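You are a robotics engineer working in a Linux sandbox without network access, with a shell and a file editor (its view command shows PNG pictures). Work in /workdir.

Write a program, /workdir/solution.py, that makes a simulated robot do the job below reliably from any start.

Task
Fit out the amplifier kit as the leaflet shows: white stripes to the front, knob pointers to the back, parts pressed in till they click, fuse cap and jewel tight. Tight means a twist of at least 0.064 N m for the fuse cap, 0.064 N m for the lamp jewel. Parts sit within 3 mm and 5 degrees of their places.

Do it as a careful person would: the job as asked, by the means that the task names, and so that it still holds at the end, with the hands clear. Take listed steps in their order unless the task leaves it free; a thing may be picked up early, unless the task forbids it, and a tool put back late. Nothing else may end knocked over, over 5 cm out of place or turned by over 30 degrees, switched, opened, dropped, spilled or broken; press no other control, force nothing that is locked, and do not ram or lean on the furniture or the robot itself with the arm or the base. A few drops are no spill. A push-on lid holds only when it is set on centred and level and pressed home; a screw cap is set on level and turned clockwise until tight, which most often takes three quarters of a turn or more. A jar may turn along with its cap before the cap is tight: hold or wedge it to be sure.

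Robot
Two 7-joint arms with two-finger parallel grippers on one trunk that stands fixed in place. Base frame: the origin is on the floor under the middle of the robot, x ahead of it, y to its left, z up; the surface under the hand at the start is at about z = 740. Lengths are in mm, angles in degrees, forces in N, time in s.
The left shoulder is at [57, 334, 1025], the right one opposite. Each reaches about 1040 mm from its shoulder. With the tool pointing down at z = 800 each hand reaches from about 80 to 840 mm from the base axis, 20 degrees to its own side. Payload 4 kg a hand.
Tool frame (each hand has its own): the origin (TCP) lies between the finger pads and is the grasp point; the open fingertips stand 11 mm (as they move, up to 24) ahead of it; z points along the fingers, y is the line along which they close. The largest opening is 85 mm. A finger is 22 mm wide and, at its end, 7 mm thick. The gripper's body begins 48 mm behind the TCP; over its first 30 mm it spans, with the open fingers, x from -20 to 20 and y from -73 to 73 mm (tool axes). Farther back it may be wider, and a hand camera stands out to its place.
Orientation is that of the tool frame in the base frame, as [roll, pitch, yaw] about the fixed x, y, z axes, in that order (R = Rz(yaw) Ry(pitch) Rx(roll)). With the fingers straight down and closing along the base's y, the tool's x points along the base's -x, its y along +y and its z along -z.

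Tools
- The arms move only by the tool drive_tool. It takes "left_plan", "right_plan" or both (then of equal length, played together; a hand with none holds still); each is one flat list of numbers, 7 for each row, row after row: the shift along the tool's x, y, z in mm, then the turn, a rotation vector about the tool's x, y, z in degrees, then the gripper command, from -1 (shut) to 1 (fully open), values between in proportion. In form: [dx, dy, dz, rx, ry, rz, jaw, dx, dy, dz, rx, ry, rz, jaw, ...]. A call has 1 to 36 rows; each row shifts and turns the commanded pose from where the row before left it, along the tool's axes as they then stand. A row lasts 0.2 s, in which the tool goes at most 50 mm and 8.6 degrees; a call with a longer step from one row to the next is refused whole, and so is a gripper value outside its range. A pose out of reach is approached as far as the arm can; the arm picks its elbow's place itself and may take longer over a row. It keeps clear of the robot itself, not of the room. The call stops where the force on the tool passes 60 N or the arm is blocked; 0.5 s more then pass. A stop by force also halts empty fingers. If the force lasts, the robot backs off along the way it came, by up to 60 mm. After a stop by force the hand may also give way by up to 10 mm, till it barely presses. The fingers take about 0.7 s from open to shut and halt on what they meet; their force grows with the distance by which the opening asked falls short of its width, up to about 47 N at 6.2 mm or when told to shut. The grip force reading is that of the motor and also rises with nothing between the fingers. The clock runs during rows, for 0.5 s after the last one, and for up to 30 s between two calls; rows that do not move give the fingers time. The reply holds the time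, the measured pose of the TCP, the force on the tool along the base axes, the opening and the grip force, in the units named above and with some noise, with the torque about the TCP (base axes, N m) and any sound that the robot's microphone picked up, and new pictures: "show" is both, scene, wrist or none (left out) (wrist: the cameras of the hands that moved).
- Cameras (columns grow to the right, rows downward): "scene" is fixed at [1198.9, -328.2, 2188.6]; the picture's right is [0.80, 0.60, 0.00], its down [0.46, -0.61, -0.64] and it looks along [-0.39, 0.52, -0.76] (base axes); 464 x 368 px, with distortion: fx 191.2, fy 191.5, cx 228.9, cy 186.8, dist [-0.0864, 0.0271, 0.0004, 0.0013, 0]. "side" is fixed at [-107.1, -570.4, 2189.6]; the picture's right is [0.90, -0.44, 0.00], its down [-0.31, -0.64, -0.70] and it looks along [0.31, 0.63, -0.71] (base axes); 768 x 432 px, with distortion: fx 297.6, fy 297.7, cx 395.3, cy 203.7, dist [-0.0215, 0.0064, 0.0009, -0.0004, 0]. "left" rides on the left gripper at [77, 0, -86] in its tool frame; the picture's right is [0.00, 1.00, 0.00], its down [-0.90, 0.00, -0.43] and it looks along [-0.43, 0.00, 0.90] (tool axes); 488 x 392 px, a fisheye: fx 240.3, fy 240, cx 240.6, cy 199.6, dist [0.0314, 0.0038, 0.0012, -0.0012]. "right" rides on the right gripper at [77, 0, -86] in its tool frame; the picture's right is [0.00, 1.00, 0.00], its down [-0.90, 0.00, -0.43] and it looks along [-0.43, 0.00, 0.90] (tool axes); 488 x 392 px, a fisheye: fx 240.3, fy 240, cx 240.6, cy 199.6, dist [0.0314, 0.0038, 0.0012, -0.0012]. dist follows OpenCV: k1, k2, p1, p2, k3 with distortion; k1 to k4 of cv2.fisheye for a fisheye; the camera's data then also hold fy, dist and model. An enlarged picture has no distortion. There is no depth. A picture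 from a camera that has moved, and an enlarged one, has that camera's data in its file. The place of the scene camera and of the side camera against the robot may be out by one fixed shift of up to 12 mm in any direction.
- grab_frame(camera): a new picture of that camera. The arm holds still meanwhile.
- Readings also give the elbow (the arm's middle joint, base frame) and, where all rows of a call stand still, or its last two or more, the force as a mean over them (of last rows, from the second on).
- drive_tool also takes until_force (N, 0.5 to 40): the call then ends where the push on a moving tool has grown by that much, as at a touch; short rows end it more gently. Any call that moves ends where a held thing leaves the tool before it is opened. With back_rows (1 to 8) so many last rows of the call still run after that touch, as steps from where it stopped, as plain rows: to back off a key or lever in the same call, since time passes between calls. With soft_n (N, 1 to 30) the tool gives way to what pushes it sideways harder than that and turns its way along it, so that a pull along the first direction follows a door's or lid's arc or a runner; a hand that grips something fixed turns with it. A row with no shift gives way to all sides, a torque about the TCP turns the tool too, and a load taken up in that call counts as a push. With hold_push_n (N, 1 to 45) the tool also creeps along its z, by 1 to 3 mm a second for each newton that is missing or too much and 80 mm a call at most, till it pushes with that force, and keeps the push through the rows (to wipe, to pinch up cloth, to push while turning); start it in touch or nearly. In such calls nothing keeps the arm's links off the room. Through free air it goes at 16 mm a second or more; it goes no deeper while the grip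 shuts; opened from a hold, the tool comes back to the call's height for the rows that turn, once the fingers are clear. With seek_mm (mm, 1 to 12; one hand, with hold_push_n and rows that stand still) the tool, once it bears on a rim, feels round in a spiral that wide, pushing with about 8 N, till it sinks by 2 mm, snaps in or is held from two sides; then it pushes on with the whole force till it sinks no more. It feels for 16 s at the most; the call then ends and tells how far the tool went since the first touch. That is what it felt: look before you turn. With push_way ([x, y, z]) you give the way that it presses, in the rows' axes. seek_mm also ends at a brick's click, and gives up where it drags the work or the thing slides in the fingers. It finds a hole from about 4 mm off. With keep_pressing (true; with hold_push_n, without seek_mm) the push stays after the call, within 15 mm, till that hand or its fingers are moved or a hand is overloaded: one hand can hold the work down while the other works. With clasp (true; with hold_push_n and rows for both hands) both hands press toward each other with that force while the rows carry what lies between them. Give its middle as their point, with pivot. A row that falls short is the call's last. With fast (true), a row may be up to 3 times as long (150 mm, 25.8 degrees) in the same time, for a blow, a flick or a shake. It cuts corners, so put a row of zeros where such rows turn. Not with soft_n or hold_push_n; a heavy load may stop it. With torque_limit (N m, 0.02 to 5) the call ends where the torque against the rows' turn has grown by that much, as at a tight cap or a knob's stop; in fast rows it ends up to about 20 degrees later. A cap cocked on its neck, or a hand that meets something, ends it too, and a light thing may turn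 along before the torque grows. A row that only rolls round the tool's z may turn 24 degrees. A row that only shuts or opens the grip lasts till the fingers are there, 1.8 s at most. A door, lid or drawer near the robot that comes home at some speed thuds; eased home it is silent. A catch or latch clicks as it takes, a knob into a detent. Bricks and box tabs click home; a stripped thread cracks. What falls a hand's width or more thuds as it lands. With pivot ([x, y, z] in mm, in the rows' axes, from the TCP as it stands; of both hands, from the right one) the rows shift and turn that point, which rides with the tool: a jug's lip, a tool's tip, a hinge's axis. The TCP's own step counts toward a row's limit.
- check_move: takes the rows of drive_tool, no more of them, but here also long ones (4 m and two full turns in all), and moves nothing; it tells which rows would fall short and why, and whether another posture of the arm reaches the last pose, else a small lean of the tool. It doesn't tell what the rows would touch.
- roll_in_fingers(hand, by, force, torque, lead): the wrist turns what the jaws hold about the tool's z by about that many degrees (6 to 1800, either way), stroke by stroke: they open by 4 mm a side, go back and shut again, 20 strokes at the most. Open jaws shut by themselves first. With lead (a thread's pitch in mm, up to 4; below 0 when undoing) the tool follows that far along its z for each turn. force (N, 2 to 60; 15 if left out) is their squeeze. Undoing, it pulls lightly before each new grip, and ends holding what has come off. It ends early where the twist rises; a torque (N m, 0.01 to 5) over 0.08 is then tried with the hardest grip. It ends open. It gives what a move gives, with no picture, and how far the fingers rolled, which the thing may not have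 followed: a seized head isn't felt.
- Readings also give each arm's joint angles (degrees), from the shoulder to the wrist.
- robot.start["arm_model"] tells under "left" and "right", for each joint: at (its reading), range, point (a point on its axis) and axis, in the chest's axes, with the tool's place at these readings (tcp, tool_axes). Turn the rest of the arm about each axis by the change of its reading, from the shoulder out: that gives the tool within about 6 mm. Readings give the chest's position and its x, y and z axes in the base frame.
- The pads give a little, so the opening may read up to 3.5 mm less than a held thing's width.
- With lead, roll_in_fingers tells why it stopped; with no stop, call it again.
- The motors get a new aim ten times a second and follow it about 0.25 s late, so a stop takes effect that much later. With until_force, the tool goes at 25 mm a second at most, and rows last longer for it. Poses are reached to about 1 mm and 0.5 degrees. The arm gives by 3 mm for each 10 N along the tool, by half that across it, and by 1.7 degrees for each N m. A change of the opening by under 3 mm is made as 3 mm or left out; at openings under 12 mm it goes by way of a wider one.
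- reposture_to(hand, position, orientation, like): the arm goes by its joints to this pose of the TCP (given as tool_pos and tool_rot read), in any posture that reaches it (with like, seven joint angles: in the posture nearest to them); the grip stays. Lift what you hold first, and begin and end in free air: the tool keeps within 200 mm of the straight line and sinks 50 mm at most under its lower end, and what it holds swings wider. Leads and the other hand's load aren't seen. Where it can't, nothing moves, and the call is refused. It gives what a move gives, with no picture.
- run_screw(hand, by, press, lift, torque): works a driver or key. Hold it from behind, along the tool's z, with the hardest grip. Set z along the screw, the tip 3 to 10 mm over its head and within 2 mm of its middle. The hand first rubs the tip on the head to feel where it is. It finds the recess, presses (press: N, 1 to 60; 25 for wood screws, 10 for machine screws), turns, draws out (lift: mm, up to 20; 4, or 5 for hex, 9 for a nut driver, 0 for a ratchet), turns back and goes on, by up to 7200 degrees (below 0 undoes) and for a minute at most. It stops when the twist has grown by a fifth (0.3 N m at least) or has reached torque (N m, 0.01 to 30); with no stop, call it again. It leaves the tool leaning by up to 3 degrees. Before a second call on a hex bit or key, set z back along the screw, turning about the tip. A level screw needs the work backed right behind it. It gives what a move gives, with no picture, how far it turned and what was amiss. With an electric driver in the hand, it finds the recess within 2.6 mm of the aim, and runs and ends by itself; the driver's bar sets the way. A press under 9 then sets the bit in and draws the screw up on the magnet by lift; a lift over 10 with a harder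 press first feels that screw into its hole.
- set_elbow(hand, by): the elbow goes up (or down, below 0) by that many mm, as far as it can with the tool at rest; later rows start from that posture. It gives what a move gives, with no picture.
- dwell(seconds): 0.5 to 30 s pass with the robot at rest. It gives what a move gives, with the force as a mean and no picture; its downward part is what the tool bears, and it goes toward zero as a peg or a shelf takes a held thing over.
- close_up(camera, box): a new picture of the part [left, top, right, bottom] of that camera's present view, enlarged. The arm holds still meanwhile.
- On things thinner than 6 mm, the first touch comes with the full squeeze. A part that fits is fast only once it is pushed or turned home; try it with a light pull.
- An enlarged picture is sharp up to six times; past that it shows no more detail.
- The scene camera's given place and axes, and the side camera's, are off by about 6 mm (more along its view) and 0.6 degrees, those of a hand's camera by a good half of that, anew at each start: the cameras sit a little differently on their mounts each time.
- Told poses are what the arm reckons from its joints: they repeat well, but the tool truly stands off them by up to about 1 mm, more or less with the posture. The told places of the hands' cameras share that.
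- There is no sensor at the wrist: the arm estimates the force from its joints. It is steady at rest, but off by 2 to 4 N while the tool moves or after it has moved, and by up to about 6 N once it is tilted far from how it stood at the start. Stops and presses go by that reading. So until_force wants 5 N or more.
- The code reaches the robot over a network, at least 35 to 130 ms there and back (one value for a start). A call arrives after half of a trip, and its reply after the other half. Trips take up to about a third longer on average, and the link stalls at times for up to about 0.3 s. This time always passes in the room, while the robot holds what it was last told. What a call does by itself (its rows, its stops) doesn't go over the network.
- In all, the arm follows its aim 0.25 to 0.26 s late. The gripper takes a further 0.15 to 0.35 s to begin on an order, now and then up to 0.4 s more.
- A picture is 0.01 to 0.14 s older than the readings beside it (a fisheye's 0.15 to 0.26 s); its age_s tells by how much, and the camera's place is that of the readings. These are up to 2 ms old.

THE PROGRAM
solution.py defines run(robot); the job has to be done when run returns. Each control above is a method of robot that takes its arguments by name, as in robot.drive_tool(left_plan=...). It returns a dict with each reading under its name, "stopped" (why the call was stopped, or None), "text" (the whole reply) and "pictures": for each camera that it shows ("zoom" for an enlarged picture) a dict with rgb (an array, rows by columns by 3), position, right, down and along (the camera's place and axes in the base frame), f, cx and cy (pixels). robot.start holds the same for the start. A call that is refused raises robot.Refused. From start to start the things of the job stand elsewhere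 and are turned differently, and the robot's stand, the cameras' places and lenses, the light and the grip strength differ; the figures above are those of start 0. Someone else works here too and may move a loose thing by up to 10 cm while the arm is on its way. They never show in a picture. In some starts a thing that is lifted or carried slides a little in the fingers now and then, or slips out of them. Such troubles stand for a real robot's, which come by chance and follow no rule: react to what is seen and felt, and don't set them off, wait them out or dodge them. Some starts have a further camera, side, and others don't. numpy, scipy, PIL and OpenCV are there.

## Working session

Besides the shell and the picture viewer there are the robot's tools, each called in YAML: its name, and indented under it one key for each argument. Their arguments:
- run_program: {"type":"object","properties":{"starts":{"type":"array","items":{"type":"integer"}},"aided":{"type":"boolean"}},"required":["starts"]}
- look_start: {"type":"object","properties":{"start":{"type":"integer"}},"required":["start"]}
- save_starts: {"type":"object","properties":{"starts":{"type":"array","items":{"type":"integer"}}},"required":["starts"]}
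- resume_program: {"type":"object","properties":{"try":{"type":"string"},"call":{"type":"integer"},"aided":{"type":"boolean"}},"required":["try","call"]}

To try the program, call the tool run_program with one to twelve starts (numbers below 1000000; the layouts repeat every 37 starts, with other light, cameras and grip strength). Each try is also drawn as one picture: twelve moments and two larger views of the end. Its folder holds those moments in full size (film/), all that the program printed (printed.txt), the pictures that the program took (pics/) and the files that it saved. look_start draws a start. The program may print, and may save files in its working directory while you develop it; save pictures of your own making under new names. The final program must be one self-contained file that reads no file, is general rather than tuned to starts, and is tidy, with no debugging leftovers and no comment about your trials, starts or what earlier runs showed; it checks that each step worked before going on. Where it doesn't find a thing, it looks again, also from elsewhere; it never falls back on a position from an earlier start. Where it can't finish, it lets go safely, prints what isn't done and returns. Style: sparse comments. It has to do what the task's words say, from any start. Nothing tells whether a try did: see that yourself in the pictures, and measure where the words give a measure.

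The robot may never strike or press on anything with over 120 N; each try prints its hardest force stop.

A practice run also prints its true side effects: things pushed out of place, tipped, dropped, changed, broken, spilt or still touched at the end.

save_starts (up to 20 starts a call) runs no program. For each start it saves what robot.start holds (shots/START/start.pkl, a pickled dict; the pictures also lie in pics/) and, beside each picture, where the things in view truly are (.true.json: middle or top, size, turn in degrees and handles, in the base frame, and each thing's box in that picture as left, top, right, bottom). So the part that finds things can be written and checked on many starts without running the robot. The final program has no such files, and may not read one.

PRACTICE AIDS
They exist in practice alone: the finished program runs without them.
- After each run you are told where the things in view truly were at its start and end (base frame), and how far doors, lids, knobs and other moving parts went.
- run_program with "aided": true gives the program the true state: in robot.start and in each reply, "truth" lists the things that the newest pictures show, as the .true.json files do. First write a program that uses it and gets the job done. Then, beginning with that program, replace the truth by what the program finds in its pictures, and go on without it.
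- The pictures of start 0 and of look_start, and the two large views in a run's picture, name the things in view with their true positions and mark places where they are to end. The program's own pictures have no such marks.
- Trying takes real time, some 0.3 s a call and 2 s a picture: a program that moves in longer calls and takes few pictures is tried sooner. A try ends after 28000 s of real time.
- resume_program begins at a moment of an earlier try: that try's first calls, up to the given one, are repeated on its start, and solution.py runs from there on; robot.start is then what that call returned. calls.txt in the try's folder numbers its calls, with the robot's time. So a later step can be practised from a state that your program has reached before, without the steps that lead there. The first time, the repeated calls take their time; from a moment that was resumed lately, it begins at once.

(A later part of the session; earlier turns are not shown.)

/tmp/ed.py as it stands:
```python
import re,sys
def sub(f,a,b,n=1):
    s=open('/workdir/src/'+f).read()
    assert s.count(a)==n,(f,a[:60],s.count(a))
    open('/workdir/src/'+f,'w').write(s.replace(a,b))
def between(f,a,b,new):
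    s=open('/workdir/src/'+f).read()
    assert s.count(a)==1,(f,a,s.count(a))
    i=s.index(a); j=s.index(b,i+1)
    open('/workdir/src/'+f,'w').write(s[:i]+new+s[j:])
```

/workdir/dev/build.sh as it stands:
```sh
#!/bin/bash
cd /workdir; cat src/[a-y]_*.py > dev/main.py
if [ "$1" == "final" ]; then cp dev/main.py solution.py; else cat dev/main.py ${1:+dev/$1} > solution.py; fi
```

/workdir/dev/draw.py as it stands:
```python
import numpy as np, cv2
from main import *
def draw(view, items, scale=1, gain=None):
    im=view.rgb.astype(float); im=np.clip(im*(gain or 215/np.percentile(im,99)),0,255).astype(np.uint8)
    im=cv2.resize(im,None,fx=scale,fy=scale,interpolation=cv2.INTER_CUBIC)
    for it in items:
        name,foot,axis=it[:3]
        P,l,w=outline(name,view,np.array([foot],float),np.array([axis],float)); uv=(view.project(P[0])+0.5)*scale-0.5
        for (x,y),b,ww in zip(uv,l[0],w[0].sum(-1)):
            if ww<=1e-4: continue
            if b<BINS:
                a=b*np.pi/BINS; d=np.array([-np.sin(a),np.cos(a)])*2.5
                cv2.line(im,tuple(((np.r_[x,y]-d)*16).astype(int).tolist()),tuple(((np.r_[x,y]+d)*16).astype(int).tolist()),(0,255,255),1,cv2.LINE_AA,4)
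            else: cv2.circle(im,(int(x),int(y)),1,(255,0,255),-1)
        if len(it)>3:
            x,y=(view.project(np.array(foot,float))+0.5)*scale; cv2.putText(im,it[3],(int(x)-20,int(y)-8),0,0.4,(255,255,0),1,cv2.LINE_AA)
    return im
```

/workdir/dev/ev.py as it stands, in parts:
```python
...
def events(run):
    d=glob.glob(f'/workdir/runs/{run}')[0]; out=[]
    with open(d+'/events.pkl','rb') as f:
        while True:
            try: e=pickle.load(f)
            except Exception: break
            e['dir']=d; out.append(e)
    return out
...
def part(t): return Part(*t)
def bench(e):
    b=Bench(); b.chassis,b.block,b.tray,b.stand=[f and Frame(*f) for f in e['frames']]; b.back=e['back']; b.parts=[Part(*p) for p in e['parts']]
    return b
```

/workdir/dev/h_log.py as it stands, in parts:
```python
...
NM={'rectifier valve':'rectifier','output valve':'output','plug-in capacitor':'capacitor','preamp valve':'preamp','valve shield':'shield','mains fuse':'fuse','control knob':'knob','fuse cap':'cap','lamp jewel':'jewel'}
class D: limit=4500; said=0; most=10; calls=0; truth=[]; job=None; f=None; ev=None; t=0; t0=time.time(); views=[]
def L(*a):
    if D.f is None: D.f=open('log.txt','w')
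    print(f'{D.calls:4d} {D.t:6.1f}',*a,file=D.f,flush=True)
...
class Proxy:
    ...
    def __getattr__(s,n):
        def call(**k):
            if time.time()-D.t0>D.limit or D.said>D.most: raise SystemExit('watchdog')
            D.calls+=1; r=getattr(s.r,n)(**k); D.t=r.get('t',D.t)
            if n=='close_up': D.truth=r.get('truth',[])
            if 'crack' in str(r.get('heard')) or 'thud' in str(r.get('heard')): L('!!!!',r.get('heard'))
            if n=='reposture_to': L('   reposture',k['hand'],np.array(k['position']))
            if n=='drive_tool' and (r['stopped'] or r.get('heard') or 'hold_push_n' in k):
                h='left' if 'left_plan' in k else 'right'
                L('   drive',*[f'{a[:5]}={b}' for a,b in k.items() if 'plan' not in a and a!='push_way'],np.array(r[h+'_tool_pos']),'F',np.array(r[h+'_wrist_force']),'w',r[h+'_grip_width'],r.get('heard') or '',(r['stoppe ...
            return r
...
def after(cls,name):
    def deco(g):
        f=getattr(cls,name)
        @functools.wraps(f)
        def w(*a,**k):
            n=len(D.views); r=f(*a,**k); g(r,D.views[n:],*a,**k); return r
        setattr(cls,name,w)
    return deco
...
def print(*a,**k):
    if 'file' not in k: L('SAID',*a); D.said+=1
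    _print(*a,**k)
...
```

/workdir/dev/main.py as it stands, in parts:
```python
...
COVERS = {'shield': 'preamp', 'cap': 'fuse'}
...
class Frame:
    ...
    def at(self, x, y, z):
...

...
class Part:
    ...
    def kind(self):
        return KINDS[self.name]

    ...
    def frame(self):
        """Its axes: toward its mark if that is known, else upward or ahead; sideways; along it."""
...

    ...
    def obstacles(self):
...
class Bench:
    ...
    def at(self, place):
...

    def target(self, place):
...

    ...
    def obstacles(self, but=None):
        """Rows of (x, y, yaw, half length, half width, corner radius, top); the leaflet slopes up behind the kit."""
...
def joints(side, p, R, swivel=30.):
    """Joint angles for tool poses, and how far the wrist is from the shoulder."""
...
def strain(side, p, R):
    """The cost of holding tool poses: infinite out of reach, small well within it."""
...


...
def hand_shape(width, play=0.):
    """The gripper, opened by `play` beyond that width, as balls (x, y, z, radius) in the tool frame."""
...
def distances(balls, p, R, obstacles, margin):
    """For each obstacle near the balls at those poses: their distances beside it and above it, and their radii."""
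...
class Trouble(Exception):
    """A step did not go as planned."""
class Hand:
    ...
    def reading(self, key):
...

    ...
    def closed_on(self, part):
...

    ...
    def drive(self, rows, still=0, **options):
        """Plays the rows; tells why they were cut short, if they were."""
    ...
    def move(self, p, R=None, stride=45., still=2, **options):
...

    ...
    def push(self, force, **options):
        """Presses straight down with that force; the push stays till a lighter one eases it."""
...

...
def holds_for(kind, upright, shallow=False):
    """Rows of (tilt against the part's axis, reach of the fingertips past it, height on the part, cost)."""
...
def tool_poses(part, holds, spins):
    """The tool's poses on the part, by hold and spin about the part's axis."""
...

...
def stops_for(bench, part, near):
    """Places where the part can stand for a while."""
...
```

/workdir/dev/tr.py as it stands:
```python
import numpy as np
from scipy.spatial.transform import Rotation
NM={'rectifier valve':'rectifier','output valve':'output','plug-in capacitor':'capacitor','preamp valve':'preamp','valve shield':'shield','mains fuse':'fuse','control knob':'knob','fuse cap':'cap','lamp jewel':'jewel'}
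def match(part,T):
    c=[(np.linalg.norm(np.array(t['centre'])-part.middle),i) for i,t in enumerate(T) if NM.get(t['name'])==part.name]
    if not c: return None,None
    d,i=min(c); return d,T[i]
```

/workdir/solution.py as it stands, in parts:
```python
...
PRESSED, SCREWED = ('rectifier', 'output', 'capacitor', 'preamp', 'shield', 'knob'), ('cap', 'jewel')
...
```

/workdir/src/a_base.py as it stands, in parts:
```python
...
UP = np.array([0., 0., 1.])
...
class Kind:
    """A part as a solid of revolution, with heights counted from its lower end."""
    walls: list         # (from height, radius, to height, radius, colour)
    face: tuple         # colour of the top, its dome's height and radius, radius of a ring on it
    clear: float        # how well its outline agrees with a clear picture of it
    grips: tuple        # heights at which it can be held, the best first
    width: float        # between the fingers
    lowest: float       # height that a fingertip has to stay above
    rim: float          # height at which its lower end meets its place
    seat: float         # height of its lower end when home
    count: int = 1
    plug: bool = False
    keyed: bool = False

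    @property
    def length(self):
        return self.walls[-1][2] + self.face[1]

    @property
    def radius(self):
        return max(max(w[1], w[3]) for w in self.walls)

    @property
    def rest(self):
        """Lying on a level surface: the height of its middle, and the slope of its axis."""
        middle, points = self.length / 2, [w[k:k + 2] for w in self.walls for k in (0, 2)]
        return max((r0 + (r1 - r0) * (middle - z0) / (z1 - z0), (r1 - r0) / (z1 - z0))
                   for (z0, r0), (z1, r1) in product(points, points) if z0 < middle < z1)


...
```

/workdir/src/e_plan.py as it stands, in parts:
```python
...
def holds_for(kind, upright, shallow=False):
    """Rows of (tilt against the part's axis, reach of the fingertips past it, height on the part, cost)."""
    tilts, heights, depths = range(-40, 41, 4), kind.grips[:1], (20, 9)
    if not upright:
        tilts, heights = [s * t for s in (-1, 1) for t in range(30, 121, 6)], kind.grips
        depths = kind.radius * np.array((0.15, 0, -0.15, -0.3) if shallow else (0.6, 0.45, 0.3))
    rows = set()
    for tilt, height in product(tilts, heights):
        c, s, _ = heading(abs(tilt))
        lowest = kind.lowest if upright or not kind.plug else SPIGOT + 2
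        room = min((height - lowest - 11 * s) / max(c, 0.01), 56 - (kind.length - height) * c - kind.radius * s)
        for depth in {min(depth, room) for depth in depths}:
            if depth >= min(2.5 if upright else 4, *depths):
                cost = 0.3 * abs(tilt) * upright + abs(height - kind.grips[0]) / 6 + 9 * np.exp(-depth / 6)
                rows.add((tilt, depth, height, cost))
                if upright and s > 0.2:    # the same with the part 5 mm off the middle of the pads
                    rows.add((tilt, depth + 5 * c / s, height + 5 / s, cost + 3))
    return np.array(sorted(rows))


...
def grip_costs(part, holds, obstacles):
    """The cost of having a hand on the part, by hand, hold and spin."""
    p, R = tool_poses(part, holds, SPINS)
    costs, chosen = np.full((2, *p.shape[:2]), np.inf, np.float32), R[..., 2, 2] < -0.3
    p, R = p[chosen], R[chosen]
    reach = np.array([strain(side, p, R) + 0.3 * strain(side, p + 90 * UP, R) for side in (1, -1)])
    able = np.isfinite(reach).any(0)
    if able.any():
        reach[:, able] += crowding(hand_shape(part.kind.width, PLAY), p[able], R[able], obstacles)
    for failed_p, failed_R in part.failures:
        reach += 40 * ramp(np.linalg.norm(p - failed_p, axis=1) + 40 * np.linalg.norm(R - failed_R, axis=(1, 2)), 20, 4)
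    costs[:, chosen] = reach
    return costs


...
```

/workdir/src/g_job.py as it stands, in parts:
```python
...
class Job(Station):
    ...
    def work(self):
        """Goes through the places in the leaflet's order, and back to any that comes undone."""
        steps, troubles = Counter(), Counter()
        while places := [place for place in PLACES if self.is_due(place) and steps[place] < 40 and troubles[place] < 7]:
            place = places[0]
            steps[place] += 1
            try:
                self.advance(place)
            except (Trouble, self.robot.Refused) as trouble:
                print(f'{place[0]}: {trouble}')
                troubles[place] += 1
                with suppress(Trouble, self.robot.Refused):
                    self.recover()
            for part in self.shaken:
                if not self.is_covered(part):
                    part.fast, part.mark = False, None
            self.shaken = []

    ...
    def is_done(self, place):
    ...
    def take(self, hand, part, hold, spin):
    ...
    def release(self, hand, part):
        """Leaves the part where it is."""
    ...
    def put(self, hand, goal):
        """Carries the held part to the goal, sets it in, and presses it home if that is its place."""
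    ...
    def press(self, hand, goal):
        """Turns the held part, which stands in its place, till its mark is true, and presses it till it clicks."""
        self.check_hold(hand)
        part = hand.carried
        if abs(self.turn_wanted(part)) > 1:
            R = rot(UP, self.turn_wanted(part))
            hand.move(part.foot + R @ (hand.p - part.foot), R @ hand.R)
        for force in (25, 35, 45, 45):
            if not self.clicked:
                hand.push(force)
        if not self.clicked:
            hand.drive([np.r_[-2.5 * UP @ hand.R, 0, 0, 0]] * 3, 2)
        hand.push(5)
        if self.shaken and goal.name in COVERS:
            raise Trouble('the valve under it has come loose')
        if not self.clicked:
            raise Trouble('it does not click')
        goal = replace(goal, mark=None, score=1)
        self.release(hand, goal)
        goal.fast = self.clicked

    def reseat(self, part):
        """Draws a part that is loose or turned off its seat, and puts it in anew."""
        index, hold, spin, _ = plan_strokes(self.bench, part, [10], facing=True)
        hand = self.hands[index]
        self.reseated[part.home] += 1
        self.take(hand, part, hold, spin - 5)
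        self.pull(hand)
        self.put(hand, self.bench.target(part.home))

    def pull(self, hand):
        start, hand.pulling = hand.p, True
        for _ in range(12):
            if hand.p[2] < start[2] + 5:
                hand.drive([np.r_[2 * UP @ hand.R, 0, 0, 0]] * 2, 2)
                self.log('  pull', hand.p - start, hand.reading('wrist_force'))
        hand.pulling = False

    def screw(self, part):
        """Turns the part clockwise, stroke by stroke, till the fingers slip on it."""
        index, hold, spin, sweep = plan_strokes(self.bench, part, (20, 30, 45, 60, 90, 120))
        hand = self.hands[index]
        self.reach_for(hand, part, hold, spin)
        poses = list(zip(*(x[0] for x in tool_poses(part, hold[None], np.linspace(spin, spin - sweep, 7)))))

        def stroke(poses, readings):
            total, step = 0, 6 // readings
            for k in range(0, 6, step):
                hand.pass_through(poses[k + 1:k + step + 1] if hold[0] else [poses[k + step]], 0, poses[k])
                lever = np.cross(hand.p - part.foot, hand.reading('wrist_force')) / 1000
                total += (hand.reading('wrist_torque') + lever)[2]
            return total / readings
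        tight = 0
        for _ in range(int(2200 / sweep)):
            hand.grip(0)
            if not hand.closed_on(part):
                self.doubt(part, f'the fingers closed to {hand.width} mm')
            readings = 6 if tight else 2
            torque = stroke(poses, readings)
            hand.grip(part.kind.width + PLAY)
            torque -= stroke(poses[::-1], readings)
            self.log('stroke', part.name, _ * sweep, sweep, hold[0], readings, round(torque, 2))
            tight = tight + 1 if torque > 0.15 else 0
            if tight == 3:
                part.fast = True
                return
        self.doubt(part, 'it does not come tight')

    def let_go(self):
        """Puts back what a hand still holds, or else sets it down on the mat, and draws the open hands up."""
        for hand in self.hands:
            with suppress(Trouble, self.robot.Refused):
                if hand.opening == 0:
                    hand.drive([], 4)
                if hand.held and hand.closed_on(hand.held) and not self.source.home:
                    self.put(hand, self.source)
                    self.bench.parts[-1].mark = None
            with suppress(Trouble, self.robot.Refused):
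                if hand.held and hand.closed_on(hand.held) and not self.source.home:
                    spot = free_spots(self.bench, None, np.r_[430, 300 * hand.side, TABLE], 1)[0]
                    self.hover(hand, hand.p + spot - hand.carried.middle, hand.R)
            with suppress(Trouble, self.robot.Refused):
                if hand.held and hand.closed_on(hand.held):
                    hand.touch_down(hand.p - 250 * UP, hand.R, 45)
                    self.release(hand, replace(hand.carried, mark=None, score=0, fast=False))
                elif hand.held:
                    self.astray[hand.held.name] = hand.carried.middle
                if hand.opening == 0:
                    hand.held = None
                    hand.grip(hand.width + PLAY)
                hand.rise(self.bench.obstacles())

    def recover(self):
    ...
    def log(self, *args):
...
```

```bash
cd /workdir/dev; cat > t39.py <<'EOF'
from ev import *
E=events('034_start20'); S=[e for e in E if e['kind']=='state' and any(p[0]=='jewel' and p[4] and not p[5] for p in e['parts'])]; b=bench(S[0])
p=[p for p in b.parts if p.name=='jewel'][0]; ob=b.obstacles(p); print(b.chassis,p.foot)
balls=hand_shape(24,8)
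def clear(p,R):
    out=(99,)
    for row in ob:
        for beside,above,size in distances(balls,p,R,[row],12):
            d=np.hypot(beside,np.maximum(above,0))-size
            lowmask=((p[:,:,None]+R@balls[:,:3].T)[:,2]-balls[:,3]).min(0)<row[6]+12
            if row[6]>830: out=min(out,(round(float(d.min()),1),np.round(row[:2]).tolist(),round(float(row[6])),balls[lowmask][d.min(0).argmin()].round().tolist()))
    return out
H=holds_for(p.kind,True)
for h in H:
    if h[0] in (-16,-20,-24):
        print(h.round(1))
        for spin in range(315,375,10):
            P,R=(x[0] for x in tool_poses(p,h[None],[spin]))
            print('   ',spin,[joints(s,P,R)[1].round()[0] for s in (1,-1)],clear(P,R))
EOF
python t39.py | cut -c1-150
```

```text
Frame(origin=array([ 715.25, -120.06,    0.  ]), yaw=np.float64(80.27145191295837)) [811.61  27.78 799.  ]
[-24.    4.4  10.   11.5]
    315 [np.float64(695.0), np.float64(803.0)] (-6.2, [750.0, 36.0], 872, [-13.0, 22.0, -55.0, 7.0])
    325 [np.float64(686.0), np.float64(781.0)] (-7.0, [750.0, 36.0], 872, [-13.0, 22.0, -55.0, 7.0])
    335 [np.float64(682.0), np.float64(760.0)] (-5.8, [750.0, 36.0], 872, [-13.0, 22.0, -55.0, 7.0])
    345 [np.float64(683.0), np.float64(742.0)] (-3.7, [750.0, 36.0], 872, [-13.0, 10.0, -55.0, 7.0])
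    355 [np.float64(689.0), np.float64(726.0)] (-2.3, [750.0, 36.0], 872, [-13.0, -10.0, -55.0, 7.0])
    365 [np.float64(699.0), np.float64(715.0)] (-4.5, [750.0, 36.0], 872, [-13.0, -10.0, -55.0, 7.0])
[-24.   15.6  22.3  14.5]
    315 [np.float64(699.0), np.float64(804.0)] (-3.2, [750.0, 36.0], 872, [-13.0, 22.0, -55.0, 7.0])
    325 [np.float64(691.0), np.float64(783.0)] (-3.8, [750.0, 36.0], 872, [-13.0, 22.0, -55.0, 7.0])
    335 [np.float64(687.0), np.float64(763.0)] (-0.9, [750.0, 36.0], 872, [-13.0, 22.0, -55.0, 7.0])
    345 [np.float64(688.0), np.float64(745.0)] (1.1, [750.0, 36.0], 872, [-13.0, 10.0, -55.0, 7.0])
    355 [np.float64(694.0), np.float64(730.0)] (2.3, [750.0, 36.0], 872, [-13.0, -10.0, -55.0, 7.0])
    365 [np.float64(704.0), np.float64(719.0)] (0.3, [750.0, 36.0], 872, [-13.0, -10.0, -55.0, 7.0])
[-20.    5.   10.    9.9]
    315 [np.float64(715.0), np.float64(808.0)] (-3.0, [750.0, 36.0], 872, [-13.0, 22.0, -55.0, 7.0])
    325 [np.float64(708.0), np.float64(790.0)] (-3.6, [750.0, 36.0], 872, [-13.0, 22.0, -55.0, 7.0])
    335 [np.float64(705.0), np.float64(772.0)] (-0.7, [750.0, 36.0], 872, [-13.0, 22.0, -55.0, 7.0])
    345 [np.float64(706.0), np.float64(757.0)] (1.3, [750.0, 36.0], 872, [-13.0, 10.0, -55.0, 7.0])
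    355 [np.float64(710.0), np.float64(745.0)] (2.5, [750.0, 36.0], 872, [-13.0, -10.0, -55.0, 7.0])
    365 [np.float64(719.0), np.float64(735.0)] (0.4, [750.0, 36.0], 872, [-13.0, -10.0, -55.0, 7.0])
[-20.   18.8  24.6  12.9]
    315 [np.float64(719.0), np.float64(809.0)] (0.6, [750.0, 36.0], 872, [-13.0, 22.0, -55.0, 7.0])
    325 [np.float64(713.0), np.float64(792.0)] (1.1, [750.0, 36.0], 872, [-13.0, 22.0, -55.0, 7.0])
    335 [np.float64(710.0), np.float64(775.0)] (4.2, [750.0, 36.0], 872, [-13.0, 22.0, -55.0, 7.0])
    345 [np.float64(710.0), np.float64(761.0)] (6.2, [750.0, 36.0], 872, [-13.0, 10.0, -55.0, 7.0])
    355 [np.float64(715.0), np.float64(749.0)] (7.3, [750.0, 36.0], 872, [-13.0, -10.0, -55.0, 7.0])
    365 [np.float64(723.0), np.float64(740.0)] (5.4, [750.0, 36.0], 872, [-13.0, -10.0, -55.0, 7.0])
[-16.    5.7  10.    8.3]
    315 [np.float64(735.0), np.float64(814.0)] (0.7, [750.0, 36.0], 872, [-13.0, 22.0, -55.0, 7.0])
    325 [np.float64(730.0), np.float64(799.0)] (1.2, [750.0, 36.0], 872, [-13.0, 22.0, -55.0, 7.0])
    335 [np.float64(727.0), np.float64(785.0)] (4.4, [750.0, 36.0], 872, [-13.0, 22.0, -55.0, 7.0])
    345 [np.float64(728.0), np.float64(773.0)] (6.4, [750.0, 36.0], 872, [-13.0, 10.0, -55.0, 7.0])
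    355 [np.float64(732.0), np.float64(763.0)] (7.4, [750.0, 36.0], 872, [-13.0, -10.0, -55.0, 7.0])
    365 [np.float64(738.0), np.float64(756.0)] (5.5, [750.0, 36.0], 872, [-13.0, -10.0, -55.0, 7.0])
[-16.   23.1  28.1  11.3]
    315 [np.float64(740.0), np.float64(815.0)] (4.7, [750.0, 36.0], 872, [-13.0, 22.0, -55.0, 7.0])
    325 [np.float64(735.0), np.float64(801.0)] (6.0, [750.0, 36.0], 872, [-13.0, 22.0, -55.0, 7.0])
    335 [np.float64(732.0), np.float64(788.0)] (9.3, [750.0, 36.0], 872, [-13.0, 22.0, -55.0, 7.0])
    345 [np.float64(733.0), np.float64(777.0)] (11.4, [750.0, 36.0], 872, [-13.0, 10.0, -55.0, 7.0])
    355 [np.float64(736.0), np.float64(767.0)] (12.3, [750.0, 36.0], 872, [-13.0, -10.0, -55.0, 7.0])
    365 [np.float64(743.0), np.float64(760.0)] (10.5, [750.0, 36.0], 872, [-13.0, -10.0, -55.0, 7.0])
```

```bash
cat /tmp/bash_jobs.1000/f21b08a00901/stdout | tail -40; cat /tmp/bash_jobs.1000/f21b08a00901/stderr; grep -E "^(20|15) " /tmp/l1.txt /tmp/l2.txt
```

```text
Traceback (most recent call last):
  File "/workdir/dev/t37.py", line 13, in <module>
    i,hold,spin,sweep=plan_strokes(b,p,(20,30,45,60,90,120)); print(run,p.foot,i,hold,spin,sweep)
                      ~~~~~~~~~~~~^^^^^^^^^^^^^^^^^^^^^^^^^^
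  File "/workdir/dev/main.py", line 1280, in plan_strokes
    raise Trouble(f'no hand can turn the {part.name}')
main.Trouble: no hand can turn the jewel
2 ca:L-96/7_L-72/7>L8 24s
4 ou:L-102/8_R-72/8>L12 32s
6 ou:L90/-3=(165)L-90/0=(63)L-72/8>L0 pr:R-90/-2=(66)L-72/4>L0 45s
7 pr:L-96/-2=(67)L-72/4>L0 sh:R108/6_(70)L-72/8>R0 53s
13 pr:R90/0=(64)R90/7_L-72/4>R0 64s
14 pr:R-102/0=(66)L-72/4>L0 pr:L-120/-2=(67)L-72/4>L0 68s
17 pr:L-96/-2=(68)L-72/4>L0 44s
18 pr:L-96/-2=(67)L-72/4>L0 pr:L96/-2=(68)L-72/4>L0 73s
19 pr:L90/0=(64)L-72/4>L16 28s
20 pr:L90/-2=(66)L-72/4>R-16 je:R-32>(67)L-20(27)~FAIL 60s
21 pr:L-90/0=(64)L-72/4>L0 33s
23 ou:L-114/8_(78)R-60/8>L4 20s
25 ou:L90/-3=(70)L-72/6>L24 27s
27 ou:L-96/6_(63)L-72/8>L0 32s
29 pr:R-108/-2=(68)L-72/4>L0 29s
31 pr:L-90/-4=(70)L-72/4>L0 28s
35 ca:L-90/10_(63)L-72/7>L28 pr:L-78/0=(66)L-72/4>L20 31s
36 ou:L-108/6_(69)R-60/8>L4 23s

real	9m46.940s
user	16m36.025s
sys	0m2.768s
/tmp/l1.txt:15 re:L4 ou:L8 ou:L-8 ca:L-16 ca:L0 pr:L-8 pr:L-8 pr:L-4 pr:L0 sh:R0 sh:R-8 sh:R-16 sh:R-20 fu:R-36(26) ca:R-4~R-4/90 je:R-32>(62)L-20~L-8/60 kn:R-8 kn:R-16 kn:R0>L-12 kn:R0>L-12 24s
/tmp/l2.txt:20 re:L-8>L-20 ou:L-32 ou:L-8>L-8 ca:L0>R-20 ca:L-16 pr:R-20 pr:L-24 pr:L66/4>L-20 pr:L90/-2=(66)L-72/4>R-16 sh:R0 sh:R-4 sh:R-8 sh:R-12 fu:R-36(26) ca:R-4~R-4/90 je:R-32>(67)L-20(27)~FAIL kn:R-4 kn:R-12 kn:R-12 kn:R0>R-20 60s
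```

```bash
cd /workdir; cat > /tmp/e1.py <<'EOF'
import sys; sys.path.insert(0,'/tmp')
from ed import *
sub('e_plan.py', "if upright and s > 0.2:    # the same with the part 5 mm off the middle of the pads", "if upright and kind.short and s > 0.2:    # the same with the part 5 mm off the middle of the pads")
sub('e_plan.py', """    reach = np.array([strain(side, p, R) + 0.3 * strain(side, p + 90 * UP, R) for side in (1, -1)])
""", """    above = p + (60 if part.kind.short and part.upright else 90) * UP
    reach = np.array([strain(side, p, R) + 0.3 * strain(side, above, R) for side in (1, -1)])
""")
sub('a_base.py', """    @property
    def radius(self):""", """    @property
    def short(self):
        return self.length < 40

    @property
    def radius(self):""")
EOF
python /tmp/e1.py;  dev/build.sh h_log.py; cd dev; python t37.py 2>&1 | cut -c1-260 | head -12; python lay.py 20 15
```

```text
034_start20 [811.61  27.78 799.  ] 0 [-20.    18.78  24.62  12.88] 355.0 20.0
[[809.86  27.94 828.47]
 [809.89  28.14 828.47]
 [809.94  28.34 828.47]
 [810.01  28.53 828.47]] [714.9  711.53 709.78 709.69] [ 19.  72. -31.  27.  40.  66. -30.]
[(6.2, [715.0, -120.0], 796, [-11.0, 16.0, 24.0, 0.0]), (7.3, [750.0, 36.0], 872, [-13.0, -10.0, -55.0, 7.0]), (8.0, [812.0, 28.0], 812, [-6.0, 16.0, 24.0, 0.0])]
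[(6.2, [715.0, -120.0], 796, [-11.0, 16.0, 24.0, 0.0]), (7.0, [750.0, 36.0], 872, [-13.0, 10.0, -55.0, 7.0]), (8.0, [812.0, 28.0], 812, [-6.0, 16.0, 24.0, 0.0])]
[(5.6, [750.0, 36.0], 872, [-13.0, 10.0, -55.0, 7.0]), (6.2, [715.0, -120.0], 796, [-11.0, 16.0, 24.0, 0.0]), (7.1, [734.0, -32.0], 876, [-8.0, 56.0, -68.0, 13.0])]
[(4.2, [750.0, 36.0], 872, [-13.0, 22.0, -55.0, 7.0]), (6.2, [715.0, -120.0], 796, [-11.0, 16.0, 24.0, 0.0]), (7.0, [734.0, -32.0], 876, [-8.0, 56.0, -68.0, 13.0])]
[-24.    15.64] [(0, 345, 35), (0, 350, 15), (0, 355, 15)]
[-20.     5.04] [(0, 0, 35), (0, 345, 34), (0, 350, 17), (0, 355, 19)]
[-20.    18.78] [(0, 325, 32), (0, 330, 17), (0, 335, 6), (0, 340, 4), (0, 345, 3), (0, 350, 3), (0, 355, 5)]
20 re:L-8>L-20 ou:L-32 ou:L-8>L-8 ca:L0>R-20 ca:L-16 pr:R-20 pr:L-24 pr:L66/4>L-20 pr:L90/-2=(66)L-72/4>R-16 sh:R0 sh:R-4 sh:R-8 sh:R-12 fu:R-36(26) ca:R-4~R-4/90 je:R-32>(65)L-20(25)~L-20/20 kn:R-4 kn:R-8 kn:R-12 kn:R0>R-20 33s
15 re:L4 ou:L8 ou:L-8 ca:L-16 ca:L0 pr:L-8 pr:L-8 pr:L-4 pr:L0 sh:R0 sh:R-8 sh:R-16 sh:R-20 fu:R-36(26) ca:R0~R0/90 je:R-32>(62)L-20~L-8/60 kn:R-8 kn:R-16 kn:R0>L-12 kn:R0>L-12 15s
```

```bash
cd /workdir; cat > /tmp/e1.py <<'EOF'
import sys; sys.path.insert(0,'/tmp')
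from ed import *
between('g_job.py', "        self.take(hand, part, hold, spin - 5)\n", "    def screw(self", '''        self.take(hand, part, hold, spin - 5)
        self.pull(hand, replace(part, fast=True))
        self.source = replace(stops_for(self.bench, part, part.foot)[0], mark=part.frame[:, 0])
        self.put(hand, self.bench.target(part.home))

    def pull(self, hand, part):
        """Draws the held part off its seat, or else leaves it there."""
        start, resting, hand.pulling = hand.p, hand.reading('wrist_force')[2], True
        for _ in range(10):
            hand.drive([np.r_[2 * UP @ hand.R, 0, 0, 0]] * 2, 3)
            lift, free = hand.p[2] - start[2], resting - hand.reading('wrist_force')[2] < 7
            self.log('  pull', hand.p - start, hand.reading('wrist_force'), round(resting, 1))
            if lift > (6 if free else 14):
                break
        hand.pulling = False
        if not free:
            hand.move(start, stride=4)
            hand.push(5)
            self.release(hand, replace(part, mark=None))
            raise Trouble('it does not come off')

''')
sub('g_job.py', """        hand.push(5)
        if self.shaken and goal.name in COVERS:
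            raise Trouble('the valve under it has come loose')
        if not self.clicked:
            raise Trouble('it does not click')
        goal = replace(goal, mark=None, score=1)
""", """        hand.push(5)
        goal = replace(goal, mark=None)
        if not self.clicked or self.shaken and goal.name in COVERS:
            why = 'the valve under it has come loose' if self.clicked else 'it does not click'
            self.pull(hand, replace(goal, fast=True))
            raise Trouble(why)
""")
sub('g_job.py', "hand.closed_on(hand.held) and not self.source.home:", "hand.closed_on(hand.held):", 2)
sub('g_job.py', """                troubles[place] += 1
""", """                troubles[place] += 1
                if place[0] == 'shield':    # it may have turned its valve
                    self.bench.at(('preamp', *place[1:])).mark = None if not self.bench.at(place) else self.bench.at(('preamp', *place[1:])).mark
""")
EOF
python /tmp/e1.py; grep -n "def work" -A32 src/g_job.py
```

```text
12:    def work(self):
13-        """Goes through the places in the leaflet's order, and back to any that comes undone."""
14-        steps, troubles = Counter(), Counter()
15-        while places := [place for place in PLACES if self.is_due(place) and steps[place] < 40 and troubles[place] < 7]:
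16-            place = places[0]
17-            steps[place] += 1
18-            try:
19-                self.advance(place)
20-            except (Trouble, self.robot.Refused) as trouble:
21-                print(f'{place[0]}: {trouble}')
22-                troubles[place] += 1
23-                if place[0] == 'shield':    # it may have turned its valve
24-                    self.bench.at(('preamp', *place[1:])).mark = None if not self.bench.at(place) else self.bench.at(('preamp', *place[1:])).mark
25-                with suppress(Trouble, self.robot.Refused):
26-                    self.recover()
27-            for part in self.shaken:
28-                if not self.is_covered(part):
29-                    part.fast, part.mark = False, None
30-            self.shaken = []
31-
32-    def is_covered(self, part):
33-        return any(self.bench.at((cover, *part.home[1:])) for cover in COVERS if COVERS[cover] == part.name)
34-
35-    def is_done(self, place):
36-        part = self.bench.at(place)
37-        if not (part and part.score and part.fast) or part.kind.keyed and part.mark is None:
38-            return False
39-        return abs(self.turn_wanted(part)) < (3 if self.reseated[place] < 3 else 4.5)
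40-
41-    def is_due(self, place):
42-        name, x, y = place
43-        return not self.is_done(place) and (name not in COVERS or self.is_done((COVERS[name], x, y)))
44-
```

```bash
cd /workdir; cat > /tmp/e1.py <<'EOF'
import sys; sys.path.insert(0,'/tmp')
from ed import *
between('g_job.py', "                if place[0] == 'shield':", "            for part in self.shaken:", """                with suppress(Trouble, self.robot.Refused):
                    self.recover()
                if place[0] == 'shield' and not self.bench.at(place):    # it may have turned its valve
                    self.bench.at(('preamp', *place[1:])).mark = None
""")
EOF
python /tmp/e1.py
python - <<'EOF'
s=open('/workdir/dev/h_log.py').read()
s=s.replace("""            if n=='reposture_to':""","""            if n!='drive_tool' and r.get('heard'): L('   heard',n,r.get('heard'))
            if n=='reposture_to':""").replace("limit=4500","limit=6000")
open('/workdir/dev/h_log.py','w').write(s)
EOF
cat > dev/x_b.py <<'EOF'

FORCED=set()
@after(Job,'advance')
def _(r,V,st,place):
    if st.is_done(place) and place[0] in PRESSED and place[0] not in FORCED and place[0]!='shield':
        FORCED.add(place[0]); st.bench.at(place).fast=False; L('FORCE',place)
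EOF
dev/build.sh h_log.py; cat dev/x_b.py >> solution.py; python -c "import solution"; sed -n '/def let_go/,/def recover/p' src/g_job.py
```

```text
    def let_go(self):
        """Puts back what a hand still holds, or else sets it down on the mat, and draws the open hands up."""
        for hand in self.hands:
            with suppress(Trouble, self.robot.Refused):
                if hand.opening == 0:
                    hand.drive([], 4)
                if hand.held and hand.closed_on(hand.held):
                    self.put(hand, self.source)
                    self.bench.parts[-1].mark = None
            with suppress(Trouble, self.robot.Refused):
                if hand.held and hand.closed_on(hand.held):
                    spot = free_spots(self.bench, None, np.r_[430, 300 * hand.side, TABLE], 1)[0]
                    self.hover(hand, hand.p + spot - hand.carried.middle, hand.R)
            with suppress(Trouble, self.robot.Refused):
                if hand.held and hand.closed_on(hand.held):
                    hand.touch_down(hand.p - 250 * UP, hand.R, 45)
                    self.release(hand, replace(hand.carried, mark=None, score=0, fast=False))
                elif hand.held:
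                    self.astray[hand.held.name] = hand.carried.middle
                if hand.opening == 0:
                    hand.held = None
                    hand.grip(hand.width + PLAY)
                hand.rise(self.bench.obstacles())

    def recover(self):
```

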